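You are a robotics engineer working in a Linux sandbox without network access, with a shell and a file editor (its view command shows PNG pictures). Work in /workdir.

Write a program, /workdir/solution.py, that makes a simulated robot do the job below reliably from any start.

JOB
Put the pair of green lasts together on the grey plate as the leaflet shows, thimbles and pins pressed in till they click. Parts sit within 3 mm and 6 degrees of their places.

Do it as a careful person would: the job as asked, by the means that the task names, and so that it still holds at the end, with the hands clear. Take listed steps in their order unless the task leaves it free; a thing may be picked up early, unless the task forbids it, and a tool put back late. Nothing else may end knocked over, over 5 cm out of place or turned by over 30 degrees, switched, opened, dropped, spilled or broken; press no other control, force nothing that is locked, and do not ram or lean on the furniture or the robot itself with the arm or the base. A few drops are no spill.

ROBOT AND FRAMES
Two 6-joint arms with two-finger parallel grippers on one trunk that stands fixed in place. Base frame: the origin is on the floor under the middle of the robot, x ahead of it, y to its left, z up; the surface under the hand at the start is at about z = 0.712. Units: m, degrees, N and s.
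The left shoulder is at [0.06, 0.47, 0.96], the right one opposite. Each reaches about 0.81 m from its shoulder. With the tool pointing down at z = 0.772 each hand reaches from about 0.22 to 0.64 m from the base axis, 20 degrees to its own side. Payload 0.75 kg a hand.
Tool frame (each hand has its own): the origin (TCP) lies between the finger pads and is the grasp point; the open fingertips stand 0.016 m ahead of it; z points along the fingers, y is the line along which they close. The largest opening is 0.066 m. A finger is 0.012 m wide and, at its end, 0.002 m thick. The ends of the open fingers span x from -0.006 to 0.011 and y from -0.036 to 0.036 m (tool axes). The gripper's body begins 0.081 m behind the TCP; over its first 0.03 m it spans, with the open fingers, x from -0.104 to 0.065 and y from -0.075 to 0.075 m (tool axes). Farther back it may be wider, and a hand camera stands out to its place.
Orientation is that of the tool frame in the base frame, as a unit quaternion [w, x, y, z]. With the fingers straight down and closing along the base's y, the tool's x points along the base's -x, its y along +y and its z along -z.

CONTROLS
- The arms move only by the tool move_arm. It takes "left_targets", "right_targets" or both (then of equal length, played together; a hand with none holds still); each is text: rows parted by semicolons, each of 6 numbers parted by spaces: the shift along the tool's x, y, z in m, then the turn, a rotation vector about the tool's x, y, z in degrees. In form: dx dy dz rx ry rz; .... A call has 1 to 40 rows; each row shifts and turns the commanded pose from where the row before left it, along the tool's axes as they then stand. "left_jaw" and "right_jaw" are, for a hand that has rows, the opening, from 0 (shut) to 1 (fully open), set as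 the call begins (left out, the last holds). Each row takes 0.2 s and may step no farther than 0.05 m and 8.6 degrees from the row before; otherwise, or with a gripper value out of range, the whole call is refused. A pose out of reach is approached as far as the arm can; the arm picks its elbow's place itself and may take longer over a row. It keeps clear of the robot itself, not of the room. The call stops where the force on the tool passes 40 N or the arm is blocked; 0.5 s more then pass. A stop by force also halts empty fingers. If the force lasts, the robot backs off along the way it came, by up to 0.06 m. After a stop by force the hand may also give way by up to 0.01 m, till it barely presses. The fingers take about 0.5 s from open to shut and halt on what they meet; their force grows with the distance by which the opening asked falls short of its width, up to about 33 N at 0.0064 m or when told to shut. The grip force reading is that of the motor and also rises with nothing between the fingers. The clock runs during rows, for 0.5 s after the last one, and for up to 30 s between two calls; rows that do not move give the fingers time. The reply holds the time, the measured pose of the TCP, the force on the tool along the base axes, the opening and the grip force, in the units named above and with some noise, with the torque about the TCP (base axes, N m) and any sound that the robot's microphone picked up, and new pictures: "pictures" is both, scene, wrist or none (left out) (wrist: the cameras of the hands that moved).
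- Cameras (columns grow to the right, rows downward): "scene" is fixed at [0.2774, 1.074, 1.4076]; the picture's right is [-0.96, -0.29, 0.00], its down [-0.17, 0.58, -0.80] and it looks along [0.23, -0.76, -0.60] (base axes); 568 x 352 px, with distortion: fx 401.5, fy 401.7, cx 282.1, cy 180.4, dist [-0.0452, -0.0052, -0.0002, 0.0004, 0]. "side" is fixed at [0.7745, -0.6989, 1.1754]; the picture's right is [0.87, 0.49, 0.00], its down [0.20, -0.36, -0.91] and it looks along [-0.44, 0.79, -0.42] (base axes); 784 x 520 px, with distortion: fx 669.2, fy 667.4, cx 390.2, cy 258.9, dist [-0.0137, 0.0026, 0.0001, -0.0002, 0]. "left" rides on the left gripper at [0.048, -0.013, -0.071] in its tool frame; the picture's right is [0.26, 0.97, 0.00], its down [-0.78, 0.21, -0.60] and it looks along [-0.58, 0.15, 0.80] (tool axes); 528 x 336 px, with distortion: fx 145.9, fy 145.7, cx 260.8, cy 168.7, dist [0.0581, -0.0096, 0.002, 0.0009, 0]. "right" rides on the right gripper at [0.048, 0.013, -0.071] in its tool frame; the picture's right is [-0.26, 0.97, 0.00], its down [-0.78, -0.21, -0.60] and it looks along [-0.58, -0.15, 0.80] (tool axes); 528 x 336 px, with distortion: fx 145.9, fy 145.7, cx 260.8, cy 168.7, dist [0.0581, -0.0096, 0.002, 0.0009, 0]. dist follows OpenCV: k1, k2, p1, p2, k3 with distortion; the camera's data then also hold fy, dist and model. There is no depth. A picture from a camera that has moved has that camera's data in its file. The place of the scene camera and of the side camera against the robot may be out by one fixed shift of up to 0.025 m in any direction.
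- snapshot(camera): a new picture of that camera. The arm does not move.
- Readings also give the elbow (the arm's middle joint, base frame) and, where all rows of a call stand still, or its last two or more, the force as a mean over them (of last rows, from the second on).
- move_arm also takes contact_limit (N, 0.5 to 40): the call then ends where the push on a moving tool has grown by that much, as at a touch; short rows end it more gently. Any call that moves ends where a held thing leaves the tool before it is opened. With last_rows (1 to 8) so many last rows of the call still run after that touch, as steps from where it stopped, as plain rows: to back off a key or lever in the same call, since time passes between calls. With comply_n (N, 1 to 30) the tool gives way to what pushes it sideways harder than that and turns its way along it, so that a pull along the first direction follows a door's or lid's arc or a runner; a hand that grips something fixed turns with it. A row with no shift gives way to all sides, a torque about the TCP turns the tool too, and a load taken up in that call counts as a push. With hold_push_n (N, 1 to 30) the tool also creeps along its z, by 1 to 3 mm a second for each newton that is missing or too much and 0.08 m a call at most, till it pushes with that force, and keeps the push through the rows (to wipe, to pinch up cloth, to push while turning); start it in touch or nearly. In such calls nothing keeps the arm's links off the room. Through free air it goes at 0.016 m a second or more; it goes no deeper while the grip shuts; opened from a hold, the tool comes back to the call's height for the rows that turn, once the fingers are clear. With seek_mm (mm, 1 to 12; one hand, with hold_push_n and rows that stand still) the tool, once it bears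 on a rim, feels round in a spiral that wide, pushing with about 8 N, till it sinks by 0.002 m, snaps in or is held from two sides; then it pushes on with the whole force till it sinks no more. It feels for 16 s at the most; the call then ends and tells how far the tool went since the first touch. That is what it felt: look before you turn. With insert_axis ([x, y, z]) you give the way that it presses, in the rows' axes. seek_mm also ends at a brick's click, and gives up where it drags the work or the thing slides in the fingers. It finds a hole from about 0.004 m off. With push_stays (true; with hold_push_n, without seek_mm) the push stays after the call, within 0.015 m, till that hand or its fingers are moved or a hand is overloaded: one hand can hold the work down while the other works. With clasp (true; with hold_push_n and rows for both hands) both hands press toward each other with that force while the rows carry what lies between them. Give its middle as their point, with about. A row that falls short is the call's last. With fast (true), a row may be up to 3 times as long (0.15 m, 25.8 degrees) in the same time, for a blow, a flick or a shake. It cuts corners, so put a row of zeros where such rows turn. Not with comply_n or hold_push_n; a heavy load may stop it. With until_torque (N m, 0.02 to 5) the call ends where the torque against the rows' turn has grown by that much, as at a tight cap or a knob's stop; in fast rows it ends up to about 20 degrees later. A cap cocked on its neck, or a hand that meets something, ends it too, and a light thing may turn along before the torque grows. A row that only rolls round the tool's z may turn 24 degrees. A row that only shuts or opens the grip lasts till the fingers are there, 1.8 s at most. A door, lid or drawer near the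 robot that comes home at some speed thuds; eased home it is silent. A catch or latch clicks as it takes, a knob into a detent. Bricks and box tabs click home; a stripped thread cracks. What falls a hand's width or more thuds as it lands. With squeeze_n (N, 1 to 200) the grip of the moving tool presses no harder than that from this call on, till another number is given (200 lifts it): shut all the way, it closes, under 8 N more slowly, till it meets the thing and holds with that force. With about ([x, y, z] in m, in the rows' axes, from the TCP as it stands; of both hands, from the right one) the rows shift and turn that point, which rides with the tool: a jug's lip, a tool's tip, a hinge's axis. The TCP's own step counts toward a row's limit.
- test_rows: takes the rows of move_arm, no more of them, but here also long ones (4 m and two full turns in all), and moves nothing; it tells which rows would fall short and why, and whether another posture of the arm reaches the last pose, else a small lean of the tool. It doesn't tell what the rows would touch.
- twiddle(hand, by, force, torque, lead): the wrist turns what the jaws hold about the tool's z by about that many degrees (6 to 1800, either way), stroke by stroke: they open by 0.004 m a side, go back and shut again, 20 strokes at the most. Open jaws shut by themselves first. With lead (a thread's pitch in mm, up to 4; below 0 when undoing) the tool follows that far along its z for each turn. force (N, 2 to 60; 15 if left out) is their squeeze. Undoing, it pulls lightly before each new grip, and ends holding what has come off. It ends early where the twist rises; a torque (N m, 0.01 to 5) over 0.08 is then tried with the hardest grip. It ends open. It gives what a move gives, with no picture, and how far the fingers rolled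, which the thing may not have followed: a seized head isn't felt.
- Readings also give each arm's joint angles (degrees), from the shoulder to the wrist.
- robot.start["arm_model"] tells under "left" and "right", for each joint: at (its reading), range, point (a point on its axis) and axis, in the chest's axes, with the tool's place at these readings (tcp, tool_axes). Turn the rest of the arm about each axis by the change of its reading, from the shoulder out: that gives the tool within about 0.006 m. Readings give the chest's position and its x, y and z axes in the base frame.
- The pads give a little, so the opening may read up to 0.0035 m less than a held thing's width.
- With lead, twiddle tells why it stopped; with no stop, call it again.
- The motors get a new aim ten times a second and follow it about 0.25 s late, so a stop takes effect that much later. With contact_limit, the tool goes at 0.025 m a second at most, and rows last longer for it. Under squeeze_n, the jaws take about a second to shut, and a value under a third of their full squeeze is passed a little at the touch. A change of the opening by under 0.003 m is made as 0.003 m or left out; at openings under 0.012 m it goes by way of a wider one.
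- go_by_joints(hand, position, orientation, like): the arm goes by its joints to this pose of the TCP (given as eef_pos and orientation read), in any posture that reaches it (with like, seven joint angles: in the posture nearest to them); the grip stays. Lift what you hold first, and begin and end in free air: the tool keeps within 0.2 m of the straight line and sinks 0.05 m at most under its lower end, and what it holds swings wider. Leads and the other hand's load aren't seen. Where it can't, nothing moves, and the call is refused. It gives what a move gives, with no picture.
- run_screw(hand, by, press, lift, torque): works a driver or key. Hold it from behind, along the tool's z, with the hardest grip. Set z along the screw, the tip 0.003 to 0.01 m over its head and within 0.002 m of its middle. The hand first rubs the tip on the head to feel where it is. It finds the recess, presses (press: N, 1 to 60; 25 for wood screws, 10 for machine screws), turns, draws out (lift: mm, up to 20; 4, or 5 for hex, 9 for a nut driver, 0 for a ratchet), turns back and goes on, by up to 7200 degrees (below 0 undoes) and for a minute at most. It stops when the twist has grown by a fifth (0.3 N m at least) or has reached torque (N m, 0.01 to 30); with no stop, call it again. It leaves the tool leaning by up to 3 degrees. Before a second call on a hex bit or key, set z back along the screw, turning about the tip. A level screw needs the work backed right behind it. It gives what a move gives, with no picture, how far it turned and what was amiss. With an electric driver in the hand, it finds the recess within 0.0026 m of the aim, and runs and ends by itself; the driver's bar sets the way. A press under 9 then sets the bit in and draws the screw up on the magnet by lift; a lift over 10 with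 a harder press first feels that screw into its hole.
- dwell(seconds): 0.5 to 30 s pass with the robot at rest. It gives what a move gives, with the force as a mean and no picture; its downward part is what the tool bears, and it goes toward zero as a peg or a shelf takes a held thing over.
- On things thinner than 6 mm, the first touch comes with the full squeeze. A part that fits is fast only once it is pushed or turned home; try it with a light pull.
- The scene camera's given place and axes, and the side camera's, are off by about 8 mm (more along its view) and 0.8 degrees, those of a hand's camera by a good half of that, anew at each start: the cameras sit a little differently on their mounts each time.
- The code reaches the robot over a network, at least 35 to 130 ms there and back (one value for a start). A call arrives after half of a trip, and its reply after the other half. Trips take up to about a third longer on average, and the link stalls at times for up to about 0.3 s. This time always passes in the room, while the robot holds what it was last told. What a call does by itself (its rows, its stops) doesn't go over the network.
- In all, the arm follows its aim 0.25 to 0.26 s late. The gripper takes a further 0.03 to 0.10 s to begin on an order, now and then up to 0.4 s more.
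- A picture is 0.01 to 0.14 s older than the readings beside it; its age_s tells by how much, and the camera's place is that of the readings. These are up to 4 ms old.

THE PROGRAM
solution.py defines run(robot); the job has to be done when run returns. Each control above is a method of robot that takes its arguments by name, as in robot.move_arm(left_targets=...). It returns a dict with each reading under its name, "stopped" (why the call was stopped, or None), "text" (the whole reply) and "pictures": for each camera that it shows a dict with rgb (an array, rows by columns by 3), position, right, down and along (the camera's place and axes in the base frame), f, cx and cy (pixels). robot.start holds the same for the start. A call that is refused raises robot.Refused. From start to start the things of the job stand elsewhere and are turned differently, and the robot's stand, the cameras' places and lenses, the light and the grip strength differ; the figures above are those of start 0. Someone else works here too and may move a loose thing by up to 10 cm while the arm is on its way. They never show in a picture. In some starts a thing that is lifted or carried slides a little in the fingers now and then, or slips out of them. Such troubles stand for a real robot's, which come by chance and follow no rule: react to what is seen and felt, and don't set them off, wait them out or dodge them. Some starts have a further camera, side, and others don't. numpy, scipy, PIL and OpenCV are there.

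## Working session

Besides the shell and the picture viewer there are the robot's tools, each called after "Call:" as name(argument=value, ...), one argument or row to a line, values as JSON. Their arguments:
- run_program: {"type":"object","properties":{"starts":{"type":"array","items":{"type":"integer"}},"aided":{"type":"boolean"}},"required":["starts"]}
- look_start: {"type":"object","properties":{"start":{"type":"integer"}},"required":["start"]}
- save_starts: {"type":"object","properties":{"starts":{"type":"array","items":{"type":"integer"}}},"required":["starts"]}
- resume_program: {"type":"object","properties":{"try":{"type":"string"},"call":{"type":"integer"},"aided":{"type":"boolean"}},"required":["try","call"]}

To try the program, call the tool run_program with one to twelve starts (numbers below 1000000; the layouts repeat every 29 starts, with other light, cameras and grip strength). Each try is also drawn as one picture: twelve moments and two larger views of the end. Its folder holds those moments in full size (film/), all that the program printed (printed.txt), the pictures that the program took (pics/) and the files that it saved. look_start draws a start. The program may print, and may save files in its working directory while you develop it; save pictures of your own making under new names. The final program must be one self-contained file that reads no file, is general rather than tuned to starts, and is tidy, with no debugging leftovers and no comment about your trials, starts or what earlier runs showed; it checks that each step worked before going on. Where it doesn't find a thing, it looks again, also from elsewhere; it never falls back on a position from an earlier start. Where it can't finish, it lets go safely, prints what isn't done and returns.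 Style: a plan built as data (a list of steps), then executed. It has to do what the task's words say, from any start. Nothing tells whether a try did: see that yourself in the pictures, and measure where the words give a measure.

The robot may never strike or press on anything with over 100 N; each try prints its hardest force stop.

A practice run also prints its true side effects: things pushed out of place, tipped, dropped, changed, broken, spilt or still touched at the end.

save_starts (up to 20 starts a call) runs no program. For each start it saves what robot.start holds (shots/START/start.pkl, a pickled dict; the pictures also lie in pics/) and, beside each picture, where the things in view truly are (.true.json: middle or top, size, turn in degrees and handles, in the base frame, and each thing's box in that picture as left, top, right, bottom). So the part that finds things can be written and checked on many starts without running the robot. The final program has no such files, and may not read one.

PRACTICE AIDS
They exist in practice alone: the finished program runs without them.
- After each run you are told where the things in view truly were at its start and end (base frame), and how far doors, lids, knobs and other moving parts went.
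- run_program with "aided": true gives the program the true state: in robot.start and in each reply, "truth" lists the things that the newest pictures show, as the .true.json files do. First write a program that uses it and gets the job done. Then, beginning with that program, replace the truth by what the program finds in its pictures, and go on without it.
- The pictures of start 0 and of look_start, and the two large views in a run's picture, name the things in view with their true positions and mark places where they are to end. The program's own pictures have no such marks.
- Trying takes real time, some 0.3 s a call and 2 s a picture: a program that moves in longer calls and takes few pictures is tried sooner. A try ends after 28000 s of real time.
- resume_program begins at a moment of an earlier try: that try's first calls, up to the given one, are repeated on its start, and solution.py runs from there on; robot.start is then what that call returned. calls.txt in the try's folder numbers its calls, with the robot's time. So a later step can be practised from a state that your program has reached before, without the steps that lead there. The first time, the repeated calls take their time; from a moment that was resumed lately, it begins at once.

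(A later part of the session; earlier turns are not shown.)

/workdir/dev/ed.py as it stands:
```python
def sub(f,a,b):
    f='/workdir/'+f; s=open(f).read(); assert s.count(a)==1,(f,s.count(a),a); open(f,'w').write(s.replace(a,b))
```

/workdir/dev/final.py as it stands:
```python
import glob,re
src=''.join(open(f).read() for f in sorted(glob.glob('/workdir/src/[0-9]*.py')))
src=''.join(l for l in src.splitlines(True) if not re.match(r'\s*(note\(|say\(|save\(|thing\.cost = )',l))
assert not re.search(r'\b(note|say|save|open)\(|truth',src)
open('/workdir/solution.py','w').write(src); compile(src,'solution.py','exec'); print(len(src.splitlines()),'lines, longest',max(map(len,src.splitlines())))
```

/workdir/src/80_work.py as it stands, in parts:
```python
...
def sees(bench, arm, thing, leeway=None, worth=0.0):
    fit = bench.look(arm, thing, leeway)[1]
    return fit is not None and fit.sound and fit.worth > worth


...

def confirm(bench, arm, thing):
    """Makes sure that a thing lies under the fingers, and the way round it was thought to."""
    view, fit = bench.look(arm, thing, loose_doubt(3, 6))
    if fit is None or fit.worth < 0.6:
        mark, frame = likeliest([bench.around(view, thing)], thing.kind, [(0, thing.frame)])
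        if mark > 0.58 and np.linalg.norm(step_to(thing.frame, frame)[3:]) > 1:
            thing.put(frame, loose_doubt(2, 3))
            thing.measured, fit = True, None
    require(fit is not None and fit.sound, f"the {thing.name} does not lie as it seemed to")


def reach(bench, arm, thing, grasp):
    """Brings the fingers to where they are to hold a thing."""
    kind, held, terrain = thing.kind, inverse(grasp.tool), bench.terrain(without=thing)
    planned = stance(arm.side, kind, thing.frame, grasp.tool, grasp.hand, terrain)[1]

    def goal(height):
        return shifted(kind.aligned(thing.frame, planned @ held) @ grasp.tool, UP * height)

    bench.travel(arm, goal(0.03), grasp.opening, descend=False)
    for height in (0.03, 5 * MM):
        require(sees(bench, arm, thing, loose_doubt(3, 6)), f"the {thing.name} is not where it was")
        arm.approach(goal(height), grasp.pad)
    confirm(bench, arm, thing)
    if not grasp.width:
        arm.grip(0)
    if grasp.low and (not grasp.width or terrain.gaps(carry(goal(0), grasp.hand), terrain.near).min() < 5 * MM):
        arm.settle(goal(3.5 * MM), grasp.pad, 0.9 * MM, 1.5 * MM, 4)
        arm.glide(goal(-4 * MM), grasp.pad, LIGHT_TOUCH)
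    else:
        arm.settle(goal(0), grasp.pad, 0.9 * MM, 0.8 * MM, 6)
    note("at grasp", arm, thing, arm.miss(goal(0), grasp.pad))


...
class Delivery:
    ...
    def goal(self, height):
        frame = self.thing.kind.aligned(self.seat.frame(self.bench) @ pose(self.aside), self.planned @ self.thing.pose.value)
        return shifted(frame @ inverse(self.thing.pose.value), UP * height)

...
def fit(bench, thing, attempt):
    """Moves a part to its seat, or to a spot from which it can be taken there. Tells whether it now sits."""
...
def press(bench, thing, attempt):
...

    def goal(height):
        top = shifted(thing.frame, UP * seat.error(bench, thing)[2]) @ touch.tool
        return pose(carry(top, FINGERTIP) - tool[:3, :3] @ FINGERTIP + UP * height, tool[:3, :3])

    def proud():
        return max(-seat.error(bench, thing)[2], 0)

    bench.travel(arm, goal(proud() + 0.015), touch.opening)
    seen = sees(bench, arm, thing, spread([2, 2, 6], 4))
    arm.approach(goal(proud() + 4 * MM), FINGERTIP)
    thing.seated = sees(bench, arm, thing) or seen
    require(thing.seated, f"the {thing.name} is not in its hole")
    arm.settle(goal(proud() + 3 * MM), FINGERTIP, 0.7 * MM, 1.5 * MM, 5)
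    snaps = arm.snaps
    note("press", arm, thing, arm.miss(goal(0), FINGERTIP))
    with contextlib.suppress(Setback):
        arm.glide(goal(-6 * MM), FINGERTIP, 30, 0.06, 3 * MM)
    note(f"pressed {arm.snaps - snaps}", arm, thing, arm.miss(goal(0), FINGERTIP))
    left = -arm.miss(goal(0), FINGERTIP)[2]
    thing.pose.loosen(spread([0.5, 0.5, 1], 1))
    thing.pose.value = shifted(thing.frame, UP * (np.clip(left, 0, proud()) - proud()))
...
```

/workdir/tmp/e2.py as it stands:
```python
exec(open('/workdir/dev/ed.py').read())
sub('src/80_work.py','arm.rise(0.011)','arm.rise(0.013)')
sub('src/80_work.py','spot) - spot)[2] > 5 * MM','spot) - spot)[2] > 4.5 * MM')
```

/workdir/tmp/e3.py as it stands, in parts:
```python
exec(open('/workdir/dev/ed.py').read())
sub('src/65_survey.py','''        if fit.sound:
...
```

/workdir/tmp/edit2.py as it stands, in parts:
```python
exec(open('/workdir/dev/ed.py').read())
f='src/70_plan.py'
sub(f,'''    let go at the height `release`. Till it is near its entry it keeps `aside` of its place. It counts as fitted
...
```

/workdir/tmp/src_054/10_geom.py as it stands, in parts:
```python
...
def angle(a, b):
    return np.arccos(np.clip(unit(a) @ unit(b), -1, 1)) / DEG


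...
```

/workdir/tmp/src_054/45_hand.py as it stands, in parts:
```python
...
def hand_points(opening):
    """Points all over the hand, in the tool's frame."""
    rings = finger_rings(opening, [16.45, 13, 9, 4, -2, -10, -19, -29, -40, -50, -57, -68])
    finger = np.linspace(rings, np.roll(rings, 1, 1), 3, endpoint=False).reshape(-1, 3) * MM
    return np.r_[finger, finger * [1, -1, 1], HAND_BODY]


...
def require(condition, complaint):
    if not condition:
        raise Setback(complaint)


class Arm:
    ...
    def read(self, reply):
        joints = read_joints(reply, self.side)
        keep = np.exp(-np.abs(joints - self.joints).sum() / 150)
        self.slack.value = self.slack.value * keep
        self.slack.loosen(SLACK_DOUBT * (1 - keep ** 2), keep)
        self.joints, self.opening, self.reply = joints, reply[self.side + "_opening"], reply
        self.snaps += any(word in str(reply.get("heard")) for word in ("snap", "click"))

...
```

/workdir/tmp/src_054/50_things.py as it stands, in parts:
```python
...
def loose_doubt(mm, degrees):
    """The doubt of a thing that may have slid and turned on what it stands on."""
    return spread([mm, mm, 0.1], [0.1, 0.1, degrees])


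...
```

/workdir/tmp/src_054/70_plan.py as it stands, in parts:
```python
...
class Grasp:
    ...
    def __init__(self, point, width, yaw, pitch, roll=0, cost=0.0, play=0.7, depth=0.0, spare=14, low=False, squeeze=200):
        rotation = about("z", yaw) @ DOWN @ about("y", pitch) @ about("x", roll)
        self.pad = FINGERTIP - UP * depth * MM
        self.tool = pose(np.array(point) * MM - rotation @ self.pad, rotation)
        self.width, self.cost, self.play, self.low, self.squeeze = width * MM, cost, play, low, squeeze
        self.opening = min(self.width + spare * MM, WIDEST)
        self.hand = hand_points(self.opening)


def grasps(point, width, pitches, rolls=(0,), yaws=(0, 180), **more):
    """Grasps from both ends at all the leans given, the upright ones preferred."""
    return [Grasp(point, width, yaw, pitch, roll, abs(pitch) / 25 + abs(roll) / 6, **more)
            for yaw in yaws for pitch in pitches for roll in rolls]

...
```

View /workdir/tmp/g.png

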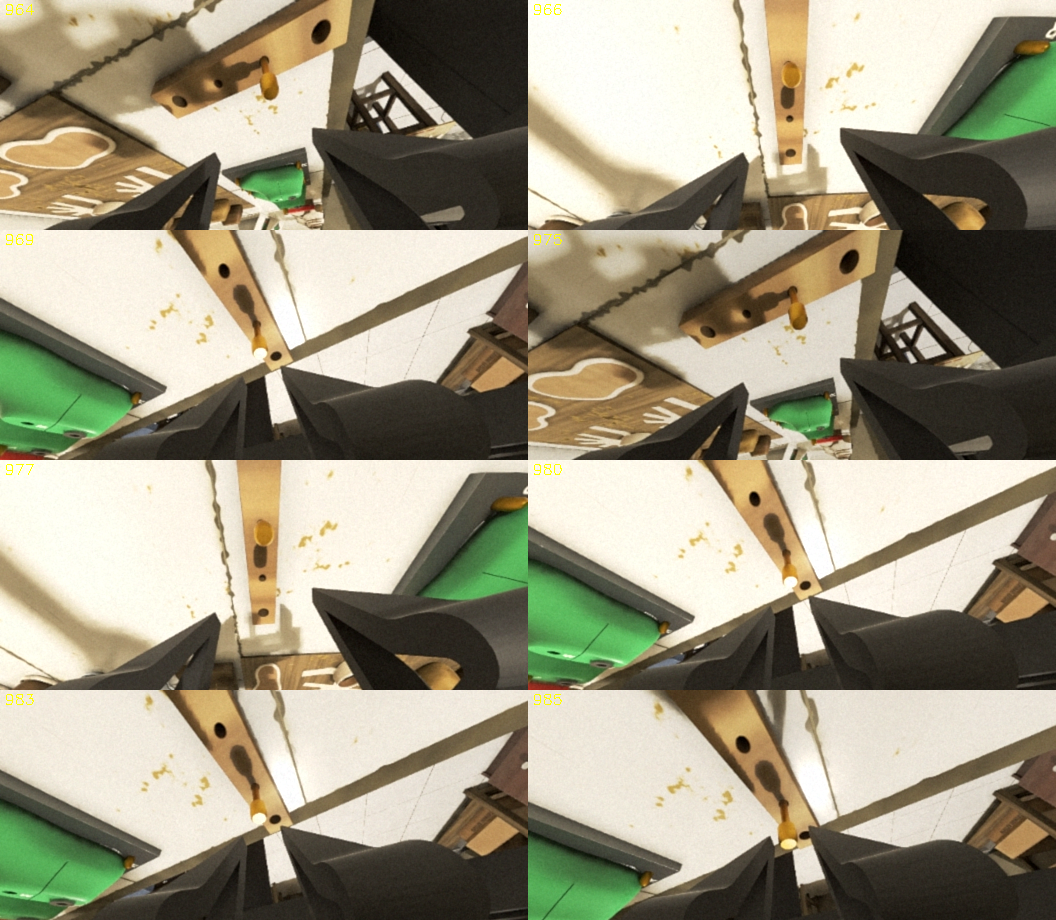

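```bash
cd /workdir; cp -r src tmp/src_058; cat > tmp/e4.py <<'E'
exec(open('/workdir/dev/ed.py').read())
sub('src/70_plan.py','''        self.hand = hand_points(self.opening)
''','''        self.hand = hand_points(self.opening)

    def require_sight(self, seen, complaint):
        """A grasp from which its part is not seen grows dearer, so that the next attempt looks from another angle."""
        self.cost += 0.8 * (not seen)
        require(seen, complaint)
''')
sub('src/80_work.py','''def confirm(bench, arm, thing):
    """Makes sure that a thing lies under the fingers, and the way round it was thought to."""
''','''def confirms(bench, arm, thing):
    """Whether a thing lies under the fingers, and the way round it was thought to."""
''')
sub('src/80_work.py','''    require(fit is not None and fit.sound, f"the {thing.name} does not lie as it seemed to")
''','''    return fit is not None and fit.sound
''')
sub('src/80_work.py','''        require(sees(bench, arm, thing, loose_doubt(3, 6)), f"the {thing.name} is not where it was")
''','''        grasp.require_sight(sees(bench, arm, thing, loose_doubt(3, 6)), f"the {thing.name} is not where it was")
''')
sub('src/80_work.py','''    confirm(bench, arm, thing)
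''','''    grasp.require_sight(confirms(bench, arm, thing), f"the {thing.name} does not lie as it seemed to")
''')
sub('src/80_work.py','''    require(thing.seated, f"the {thing.name} is not in its hole")
''','''    touch.require_sight(thing.seated, f"the {thing.name} is not seen in its hole")
''')
sub('src/80_work.py','''goal(proud() + 0.015), touch.opening)''','''goal(proud() + 0.022), touch.opening)''')
E
python3 tmp/e4.py; grep -n "0.04" src/70_plan.py | tail -3
```

```text
155:    crowding = np.interp(terrain.gaps(points[~tips], terrain.wide).min(), [-0.04, -0.005, 0.012], [5, 1.5, 0])
232:    strains = ways(thing.kind, frame, terrain, itertools.product(SIGN, touches), 0.04)
235:    return bench.arms[side], touch, stance(side, thing.kind, frame, touch.tool, touch.hand, terrain, 0.04)[1]
```

```bash
cd /workdir; cat > tmp/e5.py <<'E'
exec(open('/workdir/dev/ed.py').read())
sub('src/80_work.py','''goal(proud() + 0.022), touch.opening)''','''goal(max(proud() + 0.015, 0.024)), touch.opening)''')
E
python3 tmp/e5.py; python3 dev/final.py && python3 dev/lint.py; diff tmp/final_058.py solution.py; cp solution.py tmp/final_059.py
```

```text
2224 lines, longest 149
unused ['_', 'block_hooks', 'opening', 'run', 'top', 'waist_grasps']
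longest line 149
1625a1626,1630
>     def require_sight(self, seen, complaint):
>         """A grasp from which its part is not seen grows dearer, so that the next attempt looks from another angle."""
>         self.cost += 0.8 * (not seen)
>         require(seen, complaint)
> 
1851,1852c1856,1857
< def confirm(bench, arm, thing):
<     """Makes sure that a thing lies under the fingers, and the way round it was thought to."""
---
> def confirms(bench, arm, thing):
>     """Whether a thing lies under the fingers, and the way round it was thought to."""
1859c1864
<     require(fit is not None and fit.sound, f"the {thing.name} does not lie as it seemed to")
---
>     return fit is not None and fit.sound
1872c1877
<         require(sees(bench, arm, thing, loose_doubt(3, 6)), f"the {thing.name} is not where it was")
---
>         grasp.require_sight(sees(bench, arm, thing, loose_doubt(3, 6)), f"the {thing.name} is not where it was")
1874c1879
<     confirm(bench, arm, thing)
---
>     grasp.require_sight(confirms(bench, arm, thing), f"the {thing.name} does not lie as it seemed to")
2155c2160
<     bench.travel(arm, goal(proud() + 0.015), touch.opening)
---
>     bench.travel(arm, goal(max(proud() + 0.015, 0.024)), touch.opening)
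2159c2164
<     require(thing.seated, f"the {thing.name} is not in its hole")
---
>     touch.require_sight(thing.seated, f"the {thing.name} is not seen in its hole")
```

Call:
run_program(
  starts=[272,273,274,275,276,277,278,279,280,281,282,283],
)

```text
start 272: the program ran to its end; ended at 1956 s after 1005 calls; force stops 0; side effects: none; picture: runs/059_start272/film.png
truly, at the start (base frame, m): heel plate middle [0.452, 0.288, 0.718], turned -169.0 degrees; left last body middle [0.365, 0.175, 0.744], turned 2.0 degrees; left instep block middle [0.384, 0.251, 0.727], turned 2.0 degrees; heel plate middle [0.438, -0.22, 0.718], turned -11.0 degrees; right last body middle [0.3, -0.161, 0.743], turned 17.0 degrees; right instep block middle [0.329, -0.35, 0.727], turned 138.0 degrees; pair tie middle [0.278, 0.303, 0.734], turned -1.0 degrees; steel thimble middle [0.425, -0.125, 0.719], turned -114.0 degrees; brass pin middle [0.332, -0.275, 0.745], turned -90.0 degrees; steel thimble middle [0.244, -0.26, 0.719], turned 155.0 degrees; brass pin middle [0.376, -0.275, 0.745], turned -90.0 degrees; tie rest middle [0.278, 0.303, 0.723], turned -1.0 degrees; heel strap middle [0.256, 0.404, 0.765], turned to 0.0 degrees (shut 0.0, open 150.0); right shoe last middle [0.307, 0.403, 0.748], turned -2.0 degrees; right lasted sandal middle [0.307, 0.401, 0.747], turned -2.0 degrees; right shoe last middle [0.585, 0.181, 0.749], turned 3.0 degrees
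truly, at the end (base frame, m): heel plate middle [0.303, 0.063, 0.728], turned 0.0 degrees; left last body middle [0.353, 0.062, 0.756], turned 0.0 degrees; left instep block middle [0.362, 0.063, 0.771], turned 0.0 degrees; heel plate middle [0.303, -0.023, 0.728], turned -1.0 degrees; right last body middle [0.353, -0.024, 0.755], turned -1.0 degrees; right instep block middle [0.362, -0.024, 0.771], turned -1.0 degrees; pair tie middle [0.312, 0.019, 0.788], turned 90.0 degrees; steel thimble middle [0.312, 0.063, 0.774], turned -70.0 degrees; brass pin middle [0.343, -0.024, 0.772], turned 70.0 degrees; steel thimble middle [0.313, -0.023, 0.774], turned -17.0 degrees; brass pin middle [0.343, 0.063, 0.772], turned 166.0 degrees; heel strap middle [0.256, 0.404, 0.765], turned to 0.0 degrees (shut 0.0, open 150.0); right shoe last middle [0.307, 0.403, 0.748], turned -2.0 degrees; heel strap middle [0.256, 0.485, 0.765], turned to 0.0 degrees (shut 0.0, open 150.0); right lasted sandal middle [0.307, 0.401, 0.747], turned -2.0 degrees; tie rest middle [0.278, 0.303, 0.723], turned -1.0 degrees
truly, parts that move: heel strap turns from 0 (shut) to 150 (open) degrees: 0 at the start, 0 to 0 on the way, 0 at the end; heel strap turns from 0 (shut) to 150 (open) degrees: 0 at the start, 0 to 0 on the way, 0 at the end; heel strap turns from 0 (shut) to 150 (open) degrees: 0 at the start, 0 to 0 on the way, 0 at the end; heel strap turns from 0 (shut) to 150 (open) degrees: 0 at the start, 0 to 0 on the way, 0 at the end
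Both lasts are put together and tied.

start 273: the program ran to its end; ended at 1726 s after 939 calls; force stops 0; side effects: none; picture: runs/059_start273/film.png
truly, at the start (base frame, m): heel plate middle [0.451, 0.31, 0.718], turned 93.0 degrees; left last body middle [0.414, 0.221, 0.744], turned -12.0 degrees; left instep block middle [0.287, 0.326, 0.727], turned -108.0 degrees; heel plate middle [0.504, -0.193, 0.718], turned 10.0 degrees; right last body middle [0.402, -0.074, 0.744], turned -3.0 degrees; right instep block middle [0.421, -0.174, 0.727], turned 14.0 degrees; pair tie middle [0.448, 0.369, 0.734], turned 4.0 degrees; steel thimble middle [0.39, -0.334, 0.719], turned -92.0 degrees; brass pin middle [0.347, -0.242, 0.745], turned -89.0 degrees; steel thimble middle [0.319, -0.332, 0.719], turned 119.0 degrees; brass pin middle [0.391, -0.241, 0.745], turned -89.0 degrees; tie rest middle [0.448, 0.369, 0.723], turned 4.0 degrees; heel strap middle [0.306, 0.454, 0.765], turned to 0.0 degrees (shut 0.0, open 150.0); right shoe last middle [0.357, 0.453, 0.748], turned -2.0 degrees; right lasted sandal middle [0.357, 0.451, 0.747], turned -2.0 degrees; pairing plate middle [0.404, 0.07, 0.727], turned -90.0 degrees
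truly, at the end (base frame, m): heel plate middle [0.353, 0.113, 0.728], turned 0.0 degrees; left last body middle [0.404, 0.112, 0.756], turned 1.0 degrees; left instep block middle [0.413, 0.113, 0.771], turned 2.0 degrees; heel plate middle [0.353, 0.026, 0.728], turned 0.0 degrees; right last body middle [0.403, 0.027, 0.756], turned 0.0 degrees; right instep block middle [0.412, 0.027, 0.771], turned 0.0 degrees; pair tie middle [0.363, 0.069, 0.788], turned -91.0 degrees; steel thimble middle [0.363, 0.026, 0.774], turned -111.0 degrees; brass pin middle [0.394, 0.027, 0.772], turned 162.0 degrees; steel thimble middle [0.363, 0.112, 0.774], turned -58.0 degrees; brass pin middle [0.394, 0.112, 0.772], turned 175.0 degrees; heel strap middle [0.306, 0.454, 0.765], turned to 0.0 degrees (shut 0.0, open 150.0); right shoe last middle [0.357, 0.453, 0.748], turned -2.0 degrees; heel strap middle [0.306, 0.535, 0.765], turned to 0.0 degrees (shut 0.0, open 150.0); right lasted sandal middle [0.357, 0.451, 0.747], turned -2.0 degrees; pin rack middle [0.368, -0.242, 0.723], turned -89.0 degrees
truly, parts that move: heel strap turns from 0 (shut) to 150 (open) degrees: 0 at the start, 0 to 0 on the way, 0 at the end; heel strap turns from 0 (shut) to 150 (open) degrees: 0 at the start, 0 to 0 on the way, 0 at the end; heel strap turns from 0 (shut) to 150 (open) degrees: 0 at the start, 0 to 0 on the way, 0 at the end
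Both lasts are put together and tied.

start 274: the program ran to its end; ended at 1705 s after 917 calls; force stops 0; side effects: none; picture: runs/059_start274/film.png
truly, at the start (base frame, m): heel plate middle [0.32, 0.078, 0.718], turned -76.0 degrees; left last body middle [0.459, 0.128, 0.744], turned 3.0 degrees; left instep block middle [0.434, 0.204, 0.727], turned 5.0 degrees; heel plate middle [0.417, -0.243, 0.718], turned 56.0 degrees; right last body middle [0.469, -0.167, 0.744], turned 1.0 degrees; right instep block middle [0.496, -0.452, 0.727], turned -26.0 degrees; pair tie middle [0.48, 0.273, 0.734], turned 7.0 degrees; steel thimble middle [0.346, -0.191, 0.719], turned 106.0 degrees; brass pin middle [0.423, -0.322, 0.745], turned -92.0 degrees; steel thimble middle [0.344, -0.258, 0.719], turned -147.0 degrees; brass pin middle [0.467, -0.324, 0.745], turned -92.0 degrees; pairing plate middle [0.454, -0.03, 0.727], turned -90.0 degrees; heel strap middle [0.356, 0.354, 0.765], turned to 0.0 degrees (shut 0.0, open 150.0); tie rest middle [0.48, 0.273, 0.723], turned 7.0 degrees; pin rack middle [0.445, -0.323, 0.723], turned -92.0 degrees; right shoe last middle [0.407, 0.353, 0.748], turned -2.0 degrees
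truly, at the end (base frame, m): heel plate middle [0.404, 0.013, 0.728], turned -1.0 degrees; left last body middle [0.453, 0.011, 0.755], turned -2.0 degrees; left instep block middle [0.462, 0.011, 0.771], turned -2.0 degrees; heel plate middle [0.403, -0.073, 0.728], turned -1.0 degrees; right last body middle [0.453, -0.073, 0.756], turned -1.0 degrees; right instep block middle [0.462, -0.074, 0.771], turned -1.0 degrees; pair tie middle [0.413, -0.031, 0.788], turned 90.0 degrees; steel thimble middle [0.413, 0.013, 0.774], turned -144.0 degrees; brass pin middle [0.444, 0.012, 0.772], turned 151.0 degrees; steel thimble middle [0.413, -0.073, 0.774], turned 144.0 degrees; brass pin middle [0.444, -0.074, 0.772], turned 177.0 degrees; heel strap middle [0.356, 0.354, 0.765], turned to 0.0 degrees (shut 0.0, open 150.0); heel strap middle [0.356, 0.435, 0.765], turned to 0.0 degrees (shut 0.0, open 150.0); right shoe last middle [0.407, 0.353, 0.748], turned -2.0 degrees; left shoe last middle [0.407, 0.434, 0.748], turned 0.0 degrees; heel strap middle [0.349, 0.54, 0.765], turned to 0.0 degrees (shut 0.0, open 150.0)
truly, parts that move: heel strap turns from 0 (shut) to 150 (open) degrees: 0 at the start, 0 to 0 on the way, 0 at the end; heel strap turns from 0 (shut) to 150 (open) degrees: 0 at the start, 0 to 0 on the way, 0 at the end; heel strap turns from 0 (shut) to 150 (open) degrees: 0 at the start, 0 to 0 on the way, 0 at the end; heel strap turns from 0 (shut) to 150 (open) degrees: 0 at the start, 0 to 0 on the way, 0 at the end
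Both lasts are put together and tied.

start 275: the program ran to its end; ended at 1709 s after 923 calls; force stops 0; side effects: none; picture: runs/059_start275/film.png
truly, at the start (base frame, m): heel plate middle [0.289, 0.282, 0.718], turned -31.0 degrees; left last body middle [0.413, 0.198, 0.744], turned -8.0 degrees; left instep block middle [0.281, 0.182, 0.727], turned 94.0 degrees; heel plate middle [0.438, -0.411, 0.718], turned 153.0 degrees; right last body middle [0.405, -0.137, 0.744], turned 5.0 degrees; right instep block middle [0.354, -0.212, 0.727], turned 0.0 degrees; pair tie middle [0.388, 0.314, 0.734], turned 11.0 degrees; steel thimble middle [0.419, -0.242, 0.719], turned -120.0 degrees; brass pin middle [0.382, -0.275, 0.745], turned -90.0 degrees; steel thimble middle [0.511, -0.222, 0.719], turned 138.0 degrees; brass pin middle [0.426, -0.275, 0.745], turned -90.0 degrees; pairing plate middle [0.404, 0.02, 0.727], turned -90.0 degrees; pin rack middle [0.404, -0.275, 0.723], turned -90.0 degrees; sandal upper middle [0.64, -0.07, 0.723], its own corners [[0.588, -0.157, 0.719], [0.715, -0.119, 0.719], [0.715, -0.021, 0.719], [0.573, 0.017, 0.719]], 100% lying open; tie rest middle [0.388, 0.314, 0.723], turned 11.0 degrees; right insole middle [0.63, -0.23, 0.72], turned 0.0 degrees
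truly, at the end (base frame, m): heel plate middle [0.353, 0.062, 0.728], turned 1.0 degrees; left last body middle [0.403, 0.061, 0.756], turned 0.0 degrees; left instep block middle [0.412, 0.063, 0.771], turned 0.0 degrees; heel plate middle [0.353, -0.023, 0.728], turned 0.0 degrees; right last body middle [0.404, -0.023, 0.756], turned -1.0 degrees; right instep block middle [0.413, -0.024, 0.771], turned -2.0 degrees; pair tie middle [0.363, 0.019, 0.788], turned -89.0 degrees; steel thimble middle [0.364, -0.023, 0.774], turned -20.0 degrees; brass pin middle [0.394, 0.062, 0.772], turned 70.0 degrees; steel thimble middle [0.363, 0.062, 0.774], turned -68.0 degrees; brass pin middle [0.395, -0.024, 0.772], turned 166.0 degrees; heel strap middle [0.306, 0.404, 0.765], turned to 0.0 degrees (shut 0.0, open 150.0); heel strap middle [0.306, 0.485, 0.765], turned to 0.0 degrees (shut 0.0, open 150.0); right shoe last middle [0.357, 0.403, 0.748], turned -2.0 degrees; right lasted sandal middle [0.357, 0.401, 0.747], turned -2.0 degrees; left shoe last middle [0.357, 0.484, 0.748], turned 0.0 degrees
truly, parts that move: heel strap turns from 0 (shut) to 150 (open) degrees: 0 at the start, 0 to 0 on the way, 0 at the end; heel strap turns from 0 (shut) to 150 (open) degrees: 0 at the start, 0 to 0 on the way, 0 at the end; heel strap turns from 0 (shut) to 150 (open) degrees: 0 at the start, 0 to 0 on the way, 0 at the end
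Both lasts are put together and tied.

start 276: the program ran to its end; ended at 1969 s after 1093 calls; force stops 0; side effects: none; picture: runs/059_start276/film.png
truly, at the start (base frame, m): heel plate middle [0.428, 0.351, 0.718], turned 121.0 degrees; left last body middle [0.416, 0.269, 0.744], turned 1.0 degrees; left instep block middle [0.351, 0.349, 0.727], turned 9.0 degrees; heel plate middle [0.273, -0.074, 0.718], turned -51.0 degrees; right last body middle [0.404, -0.031, 0.744], turned 0.0 degrees; right instep block middle [0.406, -0.113, 0.727], turned 14.0 degrees; pair tie middle [0.409, 0.421, 0.734], turned 13.0 degrees; steel thimble middle [0.331, -0.127, 0.719], turned 122.0 degrees; brass pin middle [0.4, -0.188, 0.745], turned -100.0 degrees; steel thimble middle [0.411, -0.278, 0.719], turned -141.0 degrees; brass pin middle [0.443, -0.195, 0.745], turned -100.0 degrees; tie rest middle [0.409, 0.421, 0.723], turned 13.0 degrees; heel strap middle [0.306, 0.504, 0.765], turned to 0.0 degrees (shut 0.0, open 150.0); right shoe last middle [0.357, 0.503, 0.748], turned -2.0 degrees; right lasted sandal middle [0.357, 0.501, 0.747], turned -2.0 degrees; right shoe last middle [0.636, 0.281, 0.749], turned 3.0 degrees
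truly, at the end (base frame, m): heel plate middle [0.354, 0.162, 0.728], turned 1.0 degrees; left last body middle [0.404, 0.161, 0.755], turned 0.0 degrees; left instep block middle [0.413, 0.162, 0.771], turned 1.0 degrees; heel plate middle [0.353, 0.077, 0.728], turned 0.0 degrees; right last body middle [0.404, 0.077, 0.756], turned 0.0 degrees; right instep block middle [0.413, 0.076, 0.771], turned 0.0 degrees; pair tie middle [0.364, 0.118, 0.788], turned -90.0 degrees; steel thimble middle [0.363, 0.162, 0.774], turned -68.0 degrees; brass pin middle [0.394, 0.162, 0.772], turned 16.0 degrees; steel thimble middle [0.363, 0.076, 0.774], turned -69.0 degrees; brass pin middle [0.394, 0.076, 0.772], turned -160.0 degrees; heel strap middle [0.306, 0.504, 0.765], turned to 0.0 degrees (shut 0.0, open 150.0); right shoe last middle [0.357, 0.503, 0.748], turned -2.0 degrees; tie rest middle [0.41, 0.421, 0.723], turned 13.0 degrees; right lasted sandal middle [0.357, 0.501, 0.747], turned -2.0 degrees; heel strap middle [0.306, 0.585, 0.765], turned to 0.0 degrees (shut 0.0, open 150.0)
truly, parts that move: heel strap turns from 0 (shut) to 150 (open) degrees: 0 at the start, 0 to 0 on the way, 0 at the end; heel strap turns from 0 (shut) to 150 (open) degrees: 0 at the start, 0 to 0 on the way, 0 at the end; heel strap turns from 0 (shut) to 150 (open) degrees: 0 at the start, 0 to 0 on the way, 0 at the end
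Both lasts are put together and tied.

start 277: the program ran to its end; ended at 1661 s after 769 calls; force stops 0; side effects: none; picture: runs/059_start277/film.png
truly, at the start (base frame, m): heel plate middle [0.5, 0.238, 0.718], turned -6.0 degrees; left last body middle [0.366, 0.111, 0.744], turned -2.0 degrees; left instep block middle [0.311, 0.196, 0.727], turned 77.0 degrees; heel plate middle [0.298, -0.184, 0.718], turned -63.0 degrees; right last body middle [0.417, -0.183, 0.744], turned -4.0 degrees; right instep block middle [0.354, -0.262, 0.727], turned 0.0 degrees; pair tie middle [0.348, 0.27, 0.734], turned 2.0 degrees; steel thimble middle [0.486, -0.42, 0.719], turned -103.0 degrees; brass pin middle [0.387, -0.326, 0.745], turned -88.0 degrees; steel thimble middle [0.466, -0.378, 0.719], turned -122.0 degrees; brass pin middle [0.431, -0.325, 0.745], turned -88.0 degrees; pairing plate middle [0.404, -0.03, 0.727], turned -90.0 degrees; pin rack middle [0.409, -0.325, 0.723], turned -88.0 degrees; tie rest middle [0.348, 0.27, 0.723], turned 2.0 degrees; heel strap middle [0.306, 0.354, 0.765], turned to 0.0 degrees (shut 0.0, open 150.0); sandal upper middle [0.64, -0.12, 0.723], its own corners [[0.588, -0.207, 0.719], [0.715, -0.169, 0.719], [0.715, -0.071, 0.719], [0.573, -0.033, 0.719]], 100% lying open
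truly, at the end (base frame, m): heel plate middle [0.354, 0.014, 0.728], turned -2.0 degrees; left last body middle [0.405, 0.013, 0.756], turned 0.0 degrees; left instep block middle [0.425, 0.139, 0.726], turned -40.0 degrees; heel plate middle [0.354, -0.073, 0.728], turned 0.0 degrees; right last body middle [0.404, -0.073, 0.756], turned 0.0 degrees; right instep block middle [0.354, -0.262, 0.727], turned 0.0 degrees; pair tie middle [0.348, 0.27, 0.734], turned 2.0 degrees; steel thimble middle [0.364, -0.073, 0.774], turned -110.0 degrees; brass pin middle [0.387, -0.326, 0.745], turned -88.0 degrees; steel thimble middle [0.364, 0.014, 0.774], turned -73.0 degrees; brass pin middle [0.431, -0.325, 0.745], turned -88.0 degrees; heel strap middle [0.306, 0.354, 0.765], turned to 0.0 degrees (shut 0.0, open 150.0); heel strap middle [0.306, 0.435, 0.765], turned to 0.0 degrees (shut 0.0, open 150.0); right shoe last middle [0.357, 0.353, 0.748], turned -2.0 degrees; left shoe last middle [0.357, 0.434, 0.748], turned 0.0 degrees; right lasted sandal middle [0.357, 0.351, 0.747], turned -2.0 degrees
truly, parts that move: heel strap turns from 0 (shut) to 150 (open) degrees: 0 at the start, 0 to 0 on the way, 0 at the end; heel strap turns from 0 (shut) to 150 (open) degrees: 0 at the start, 0 to 0 on the way, 0 at the end; heel strap turns from 0 (shut) to 150 (open) degrees: 0 at the start, 0 to 0 on the way, 0 at the end
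To fit the left block: the left arm was stopped: stopped in row 31 (left hand): the held thing left the tool; the commanded pose is now the measured one
To fit the left block: the left arm was stopped: stopped in row 4 (left hand): the held thing left the tool; the commanded pose is now the measured one
To fit the left block: the left block is not where it was
To fit the left block: the left block is not where it was
To fit the left block: the fingers have missed the left block
To fit the left block: the fingers have missed the left block
To fit the left block: the left arm was stopped: stopped in row 5 (left hand): the held thing left the tool; the commanded pose is now the measured one
To fit the left block: the left block does not lie as it seemed to
To fit the left block: the fingers have missed the left block
To fit the left block: the fingers have missed the left block
To fit the left block: the left arm was stopped: stopped in row 3 (left hand): the held thing left the tool; the commanded pose is now the measured one
To fit the left block: the fingers have missed the left block
Not done: fit the left block
Not done: fit the right block
Not done: fit the left pin
Not done: press the left pin
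Not done: fit the right pin
Not done: press the right pin
Not done: fit the tie

start 278: the program ran to its end; ended at 2133 s after 1134 calls; force stops 0; side effects: none; picture: runs/059_start278/film.png
truly, at the start (base frame, m): heel plate middle [0.346, 0.215, 0.718], turned -91.0 degrees; left last body middle [0.483, 0.233, 0.743], turned 160.0 degrees; left instep block middle [0.348, 0.335, 0.727], turned 1.0 degrees; heel plate middle [0.379, -0.19, 0.718], turned -74.0 degrees; right last body middle [0.396, -0.084, 0.743], turned -179.0 degrees; right instep block middle [0.387, -0.325, 0.727], turned -89.0 degrees; pair tie middle [0.455, 0.354, 0.734], turned 17.0 degrees; steel thimble middle [0.515, -0.136, 0.719], turned 156.0 degrees; brass pin middle [0.416, -0.251, 0.745], turned -93.0 degrees; steel thimble middle [0.524, -0.065, 0.719], turned -155.0 degrees; brass pin middle [0.46, -0.254, 0.745], turned -93.0 degrees; tie rest middle [0.455, 0.354, 0.723], turned 17.0 degrees; heel strap middle [0.356, 0.454, 0.765], turned to 0.0 degrees (shut 0.0, open 150.0); pairing plate middle [0.454, 0.07, 0.727], turned -90.0 degrees; pin rack middle [0.438, -0.252, 0.723], turned -93.0 degrees; right shoe last middle [0.407, 0.453, 0.748], turned -2.0 degrees
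truly, at the end (base frame, m): heel plate middle [0.403, 0.112, 0.728], turned -1.0 degrees; left last body middle [0.453, 0.111, 0.755], turned -1.0 degrees; left instep block middle [0.462, 0.112, 0.771], turned -1.0 degrees; heel plate middle [0.403, 0.026, 0.728], turned 1.0 degrees; right last body middle [0.453, 0.029, 0.756], turned 2.0 degrees; right instep block middle [0.462, 0.028, 0.771], turned 3.0 degrees; pair tie middle [0.413, 0.069, 0.788], turned -90.0 degrees; steel thimble middle [0.413, 0.027, 0.774], turned -63.0 degrees; brass pin middle [0.444, 0.112, 0.772], turned 35.0 degrees; steel thimble middle [0.413, 0.112, 0.774], turned 157.0 degrees; brass pin middle [0.444, 0.027, 0.772], turned -156.0 degrees; heel strap middle [0.356, 0.454, 0.765], turned to 0.0 degrees (shut 0.0, open 150.0); right shoe last middle [0.407, 0.453, 0.748], turned -2.0 degrees; heel strap middle [0.356, 0.535, 0.765], turned to 0.0 degrees (shut 0.0, open 150.0); right lasted sandal middle [0.407, 0.451, 0.747], turned -2.0 degrees; tie rest middle [0.454, 0.355, 0.723], turned 17.0 degrees
truly, parts that move: heel strap turns from 0 (shut) to 150 (open) degrees: 0 at the start, 0 to 0 on the way, 0 at the end; heel strap turns from 0 (shut) to 150 (open) degrees: 0 at the start, 0 to 0 on the way, 0 at the end; heel strap turns from 0 (shut) to 150 (open) degrees: 0 at the start, 0 to 0 on the way, 0 at the end
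To tuck the right heel plate: the right heel plate is not seen in its place
To tuck the right heel plate: the fingers have missed the right heel plate
Both lasts are put together and tied.

start 279: the program ran to its end; ended at 1594 s after 406 calls; force stops 0; side effects: none; picture: runs/059_start279/film.png
truly, at the start (base frame, m): heel plate middle [0.51, 0.161, 0.718], turned 27.0 degrees; left last body middle [0.465, 0.08, 0.744], turned -1.0 degrees; left instep block middle [0.423, 0.161, 0.727], turned 5.0 degrees; heel plate middle [0.546, -0.319, 0.718], turned 34.0 degrees; right last body middle [0.475, -0.225, 0.744], turned 2.0 degrees; right instep block middle [0.424, -0.31, 0.727], turned 22.0 degrees; pair tie middle [0.488, 0.224, 0.734], turned 4.0 degrees; steel thimble middle [0.341, -0.358, 0.719], turned -91.0 degrees; brass pin middle [0.432, -0.375, 0.745], turned -90.0 degrees; steel thimble middle [0.573, -0.448, 0.719], turned 180.0 degrees; brass pin middle [0.476, -0.375, 0.745], turned -90.0 degrees; heel strap middle [0.356, 0.304, 0.765], turned to 0.0 degrees (shut 0.0, open 150.0); tie rest middle [0.488, 0.224, 0.723], turned 4.0 degrees; right shoe last middle [0.407, 0.303, 0.748], turned -2.0 degrees; right lasted sandal middle [0.407, 0.301, 0.747], turned -2.0 degrees; pin rack middle [0.454, -0.375, 0.723], turned -90.0 degrees
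truly, at the end (base frame, m): heel plate middle [0.46, 0.177, 0.718], turned 111.0 degrees; left last body middle [0.465, 0.08, 0.744], turned -1.0 degrees; left instep block middle [0.422, 0.161, 0.727], turned 3.0 degrees; heel plate middle [0.546, -0.319, 0.718], turned 34.0 degrees; right last body middle [0.475, -0.225, 0.744], turned 2.0 degrees; right instep block middle [0.424, -0.31, 0.727], turned 22.0 degrees; pair tie middle [0.488, 0.227, 0.734], turned 3.0 degrees; steel thimble middle [0.341, -0.358, 0.719], turned -91.0 degrees; brass pin middle [0.432, -0.375, 0.745], turned -90.0 degrees; steel thimble middle [0.573, -0.448, 0.719], turned 180.0 degrees; brass pin middle [0.476, -0.375, 0.745], turned -90.0 degrees; heel strap middle [0.356, 0.385, 0.765], turned to 0.0 degrees (shut 0.0, open 150.0); heel strap middle [0.356, 0.304, 0.765], turned to 0.0 degrees (shut 0.0, open 150.0); heel strap middle [0.349, 0.491, 0.765], turned to 0.0 degrees (shut 0.0, open 150.0); left shoe last middle [0.407, 0.384, 0.748], turned 0.0 degrees; right shoe last middle [0.407, 0.303, 0.748], turned -2.0 degrees
truly, parts that move: heel strap turns from 0 (shut) to 150 (open) degrees: 0 at the start, 0 to 0 on the way, 0 at the end; heel strap turns from 0 (shut) to 150 (open) degrees: 0 at the start, 0 to 0 on the way, 0 at the end; heel strap turns from 0 (shut) to 150 (open) degrees: 0 at the start, 0 to 0 on the way, 0 at the end; heel strap turns from 0 (shut) to 150 (open) degrees: 0 at the start, 0 to 0 on the way, 0 at the end
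To fit the left heel plate: the left arm was stopped: stopped in row 12 (left hand): the held thing left the tool; the commanded pose is now the measured one
To fit the left heel plate: there is no way to move the left heel plate
To fit the left heel plate: there is no way to move the left heel plate
To fit the left heel plate: there is no way to move the left heel plate
To fit the left heel plate: there is no way to move the left heel plate
To fit the left heel plate: there is no way to move the left heel plate
Not done: fit the left heel plate
Not done: tuck the left heel plate
Not done: fit the right heel plate
Not done: tuck the right heel plate
Not done: fit the left body
Not done: fit the right body
Not done: fit the left thimble
Not done: press the left thimble
Not done: fit the right thimble
Not done: press the right thimble
Not done: fit the left block
Not done: fit the right block
Not done: fit the left pin
Not done: press the left pin
Not done: fit the right pin
Not done: press the right pin
Not done: fit the tie

start 280: the program ran to its end; ended at 1935 s after 1008 calls; force stops 0; side effects: none; picture: runs/059_start280/film.png
truly, at the start (base frame, m): heel plate middle [0.372, 0.283, 0.718], turned -16.0 degrees; left last body middle [0.259, 0.213, 0.743], turned 180.0 degrees; left instep block middle [0.266, 0.294, 0.727], turned 4.0 degrees; heel plate middle [0.213, -0.294, 0.718], turned -66.0 degrees; right last body middle [0.323, -0.075, 0.744], turned -2.0 degrees; right instep block middle [0.212, -0.161, 0.727], turned 17.0 degrees; pair tie middle [0.271, 0.381, 0.734], turned 1.0 degrees; steel thimble middle [0.349, -0.323, 0.719], turned 113.0 degrees; brass pin middle [0.282, -0.225, 0.745], turned -90.0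 degrees; steel thimble middle [0.378, -0.27, 0.719], turned -158.0 degrees; brass pin middle [0.326, -0.225, 0.745], turned -90.0 degrees; right shoe last middle [0.536, 0.231, 0.749], turned 3.0 degrees; pin rack middle [0.304, -0.225, 0.723], turned -90.0 degrees; pairing plate middle [0.304, 0.07, 0.727], turned -90.0 degrees; left shoe last middle [0.54, 0.139, 0.749], turned -3.0 degrees; sandal upper middle [0.54, -0.02, 0.723], its own corners [[0.488, -0.107, 0.719], [0.615, -0.069, 0.719], [0.615, 0.029, 0.719], [0.473, 0.067, 0.719]], 100% lying open
truly, at the end (base frame, m): heel plate middle [0.253, 0.113, 0.728], turned 1.0 degrees; left last body middle [0.303, 0.112, 0.756], turned 1.0 degrees; left instep block middle [0.312, 0.113, 0.771], turned 1.0 degrees; heel plate middle [0.253, 0.027, 0.728], turned 0.0 degrees; right last body middle [0.303, 0.028, 0.756], turned 0.0 degrees; right instep block middle [0.312, 0.027, 0.771], turned 1.0 degrees; pair tie middle [0.262, 0.069, 0.788], turned -90.0 degrees; steel thimble middle [0.263, 0.027, 0.774], turned -62.0 degrees; brass pin middle [0.294, 0.027, 0.772], turned 52.0 degrees; steel thimble middle [0.263, 0.113, 0.774], turned -73.0 degrees; brass pin middle [0.294, 0.113, 0.772], turned 171.0 degrees; heel strap middle [0.206, 0.454, 0.765], turned to 0.0 degrees (shut 0.0, open 150.0); right shoe last middle [0.257, 0.453, 0.748], turned -2.0 degrees; tie rest middle [0.272, 0.381, 0.723], turned 1.0 degrees; right lasted sandal middle [0.257, 0.451, 0.747], turned -2.0 degrees; heel strap middle [0.206, 0.535, 0.765], turned to 0.0 degrees (shut 0.0, open 150.0)
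truly, parts that move: heel strap turns from 0 (shut) to 150 (open) degrees: 0 at the start, 0 to 0 on the way, 0 at the end; heel strap turns from 0 (shut) to 150 (open) degrees: 0 at the start, 0 to 0 on the way, 0 at the end; heel strap turns from 0 (shut) to 150 (open) degrees: 0 at the start, 0 to 0 on the way, 0 at the end
To fit the right block: the right arm was stopped: stopped in row 1 (right hand): the held thing left the tool; the commanded pose is now the measured one
Both lasts are put together and tied.

start 281: the program ran to its end; ended at 1757 s after 903 calls; force stops 0; side effects: none; picture: runs/059_start281/film.png
truly, at the start (base frame, m): heel plate middle [0.363, 0.25, 0.718], turned -24.0 degrees; left last body middle [0.452, 0.163, 0.744], turned 2.0 degrees; left instep block middle [0.468, 0.25, 0.727], turned -172.0 degrees; heel plate middle [0.397, -0.366, 0.718], turned 73.0 degrees; right last body middle [0.439, -0.123, 0.744], turned 4.0 degrees; right instep block middle [0.446, -0.203, 0.727], turned -7.0 degrees; pair tie middle [0.467, 0.322, 0.734], turned 7.0 degrees; steel thimble middle [0.323, -0.127, 0.719], turned -150.0 degrees; brass pin middle [0.436, -0.27, 0.745], turned -92.0 degrees; steel thimble middle [0.553, -0.108, 0.719], turned 80.0 degrees; brass pin middle [0.48, -0.271, 0.745], turned -92.0 degrees; heel strap middle [0.356, 0.404, 0.765], turned to 0.0 degrees (shut 0.0, open 150.0); tie rest middle [0.467, 0.322, 0.723], turned 7.0 degrees; pin rack middle [0.458, -0.27, 0.723], turned -92.0 degrees; pairing plate middle [0.454, 0.02, 0.727], turned -90.0 degrees; right shoe last middle [0.407, 0.403, 0.748], turned -2.0 degrees
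truly, at the end (base frame, m): heel plate middle [0.403, 0.063, 0.728], turned 0.0 degrees; left last body middle [0.453, 0.063, 0.756], turned 1.0 degrees; left instep block middle [0.463, 0.064, 0.771], turned 1.0 degrees; heel plate middle [0.403, -0.024, 0.728], turned -1.0 degrees; right last body middle [0.453, -0.024, 0.755], turned -2.0 degrees; right instep block middle [0.463, -0.025, 0.771], turned -2.0 degrees; pair tie middle [0.413, 0.019, 0.788], turned 90.0 degrees; steel thimble middle [0.413, -0.024, 0.774], turned -99.0 degrees; brass pin middle [0.444, 0.064, 0.772], turned 56.0 degrees; steel thimble middle [0.413, 0.063, 0.774], turned -67.0 degrees; brass pin middle [0.444, -0.025, 0.772], turned -168.0 degrees; heel strap middle [0.356, 0.404, 0.765], turned to 0.0 degrees (shut 0.0, open 150.0); heel strap middle [0.356, 0.485, 0.765], turned to 0.0 degrees (shut 0.0, open 150.0); right shoe last middle [0.407, 0.403, 0.748], turned -2.0 degrees; right lasted sandal middle [0.407, 0.401, 0.747], turned -2.0 degrees; left shoe last middle [0.407, 0.484, 0.748], turned 0.0 degrees
truly, parts that move: heel strap turns from 0 (shut) to 150 (open) degrees: 0 at the start, 0 to 0 on the way, 0 at the end; heel strap turns from 0 (shut) to 150 (open) degrees: 0 at the start, 0 to 0 on the way, 0 at the end; heel strap turns from 0 (shut) to 150 (open) degrees: 0 at the start, 0 to 0 on the way, 0 at the end
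Both lasts are put together and tied.

start 282: the program ran to its end; ended at 2051 s after 1067 calls; force stops 0; side effects: none; picture: runs/059_start282/film.png
truly, at the start (base frame, m): heel plate middle [0.486, 0.253, 0.718], turned -92.0 degrees; left last body middle [0.401, 0.164, 0.743], turned 175.0 degrees; left instep block middle [0.292, 0.26, 0.727], turned 68.0 degrees; heel plate middle [0.31, -0.345, 0.718], turned -65.0 degrees; right last body middle [0.448, -0.164, 0.744], turned -35.0 degrees; right instep block middle [0.281, -0.201, 0.727], turned -88.0 degrees; pair tie middle [0.495, 0.319, 0.734], turned 6.0 degrees; steel thimble middle [0.303, -0.405, 0.719], turned -100.0 degrees; brass pin middle [0.397, -0.274, 0.745], turned -85.0 degrees; steel thimble middle [0.521, -0.342, 0.719], turned -83.0 degrees; brass pin middle [0.441, -0.271, 0.745], turned -85.0 degrees; pairing plate middle [0.404, 0.02, 0.727], turned -90.0 degrees; tie rest middle [0.495, 0.319, 0.723], turned 6.0 degrees; heel strap middle [0.306, 0.404, 0.765], turned to 0.0 degrees (shut 0.0, open 150.0); right shoe last middle [0.357, 0.403, 0.748], turned -2.0 degrees; right lasted sandal middle [0.357, 0.401, 0.747], turned -2.0 degrees
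truly, at the end (base frame, m): heel plate middle [0.353, 0.063, 0.728], turned -1.0 degrees; left last body middle [0.404, 0.061, 0.756], turned -2.0 degrees; left instep block middle [0.413, 0.061, 0.771], turned -1.0 degrees; heel plate middle [0.353, -0.023, 0.728], turned -1.0 degrees; right last body middle [0.404, -0.023, 0.756], turned 0.0 degrees; right instep block middle [0.414, -0.024, 0.771], turned -2.0 degrees; pair tie middle [0.364, 0.019, 0.788], turned -90.0 degrees; steel thimble middle [0.364, -0.023, 0.774], turned -63.0 degrees; brass pin middle [0.395, -0.023, 0.772], turned 71.0 degrees; steel thimble middle [0.364, 0.063, 0.774], turned -50.0 degrees; brass pin middle [0.395, 0.062, 0.772], turned -173.0 degrees; heel strap middle [0.306, 0.404, 0.765], turned to 0.0 degrees (shut 0.0, open 150.0); heel strap middle [0.306, 0.485, 0.765], turned to 0.0 degrees (shut 0.0, open 150.0); right shoe last middle [0.357, 0.403, 0.748], turned -2.0 degrees; right lasted sandal middle [0.357, 0.401, 0.747], turned -2.0 degrees; left shoe last middle [0.357, 0.484, 0.748], turned 0.0 degrees
truly, parts that move: heel strap turns from 0 (shut) to 150 (open) degrees: 0 at the start, 0 to 0 on the way, 0 at the end; heel strap turns from 0 (shut) to 150 (open) degrees: 0 at the start, 0 to 0 on the way, 0 at the end; heel strap turns from 0 (shut) to 150 (open) degrees: 0 at the start, 0 to 0 on the way, 0 at the end
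Both lasts are put together and tied.

start 283: the program ran to its end; ended at 1916 s after 1030 calls; force stops 0; side effects: none; picture: runs/059_start283/film.png
truly, at the start (base frame, m): heel plate middle [0.446, 0.148, 0.718], turned 67.0 degrees; left last body middle [0.431, 0.067, 0.744], turned 3.0 degrees; left instep block middle [0.362, 0.158, 0.727], turned -1.0 degrees; heel plate middle [0.291, -0.272, 0.718], turned -81.0 degrees; right last body middle [0.426, -0.23, 0.744], turned 6.0 degrees; right instep block middle [0.406, -0.314, 0.727], turned 10.0 degrees; pair tie middle [0.395, 0.219, 0.734], turned -8.0 degrees; steel thimble middle [0.428, -0.43, 0.719], turned 134.0 degrees; brass pin middle [0.382, -0.375, 0.745], turned -90.0 degrees; steel thimble middle [0.324, -0.451, 0.719], turned 147.0 degrees; brass pin middle [0.426, -0.375, 0.745], turned -90.0 degrees; tie rest middle [0.395, 0.219, 0.723], turned -8.0 degrees; heel strap middle [0.306, 0.304, 0.765], turned to 0.0 degrees (shut 0.0, open 150.0); right shoe last middle [0.357, 0.303, 0.748], turned -2.0 degrees; pairing plate middle [0.404, -0.08, 0.727], turned -90.0 degrees; right lasted sandal middle [0.357, 0.301, 0.747], turned -2.0 degrees
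truly, at the end (base frame, m): heel plate middle [0.353, -0.037, 0.728], turned 0.0 degrees; left last body middle [0.403, -0.038, 0.756], turned 0.0 degrees; left instep block middle [0.413, -0.036, 0.771], turned 1.0 degrees; heel plate middle [0.353, -0.124, 0.728], turned -1.0 degrees; right last body middle [0.403, -0.124, 0.755], turned -2.0 degrees; right instep block middle [0.412, -0.125, 0.771], turned -2.0 degrees; pair tie middle [0.363, -0.08, 0.788], turned 90.0 degrees; steel thimble middle [0.363, -0.037, 0.774], turned -95.0 degrees; brass pin middle [0.394, -0.124, 0.772], turned 118.0 degrees; steel thimble middle [0.363, -0.123, 0.774], turned -76.0 degrees; brass pin middle [0.394, -0.037, 0.772], turned -180.0 degrees; heel strap middle [0.306, 0.385, 0.765], turned to 0.0 degrees (shut 0.0, open 150.0); heel strap middle [0.306, 0.304, 0.765], turned to 0.0 degrees (shut 0.0, open 150.0); heel strap middle [0.299, 0.491, 0.765], turned to 0.0 degrees (shut 0.0, open 150.0); left shoe last middle [0.357, 0.384, 0.748], turned 0.0 degrees; right shoe last middle [0.357, 0.303, 0.748], turned -2.0 degrees
truly, parts that move: heel strap turns from 0 (shut) to 150 (open) degrees: 0 at the start, 0 to 0 on the way, 0 at the end; heel strap turns from 0 (shut) to 150 (open) degrees: 0 at the start, 0 to 0 on the way, 0 at the end; heel strap turns from 0 (shut) to 150 (open) degrees: 0 at the start, 0 to 0 on the way, 0 at the end; heel strap turns from 0 (shut) to 150 (open) degrees: 0 at the start, 0 to 0 on the way, 0 at the end
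To fit the right block: the right arm was stopped: stopped in row 17 (right hand): the held thing left the tool; the commanded pose is now the measured one
Both lasts are put together and tied.
```

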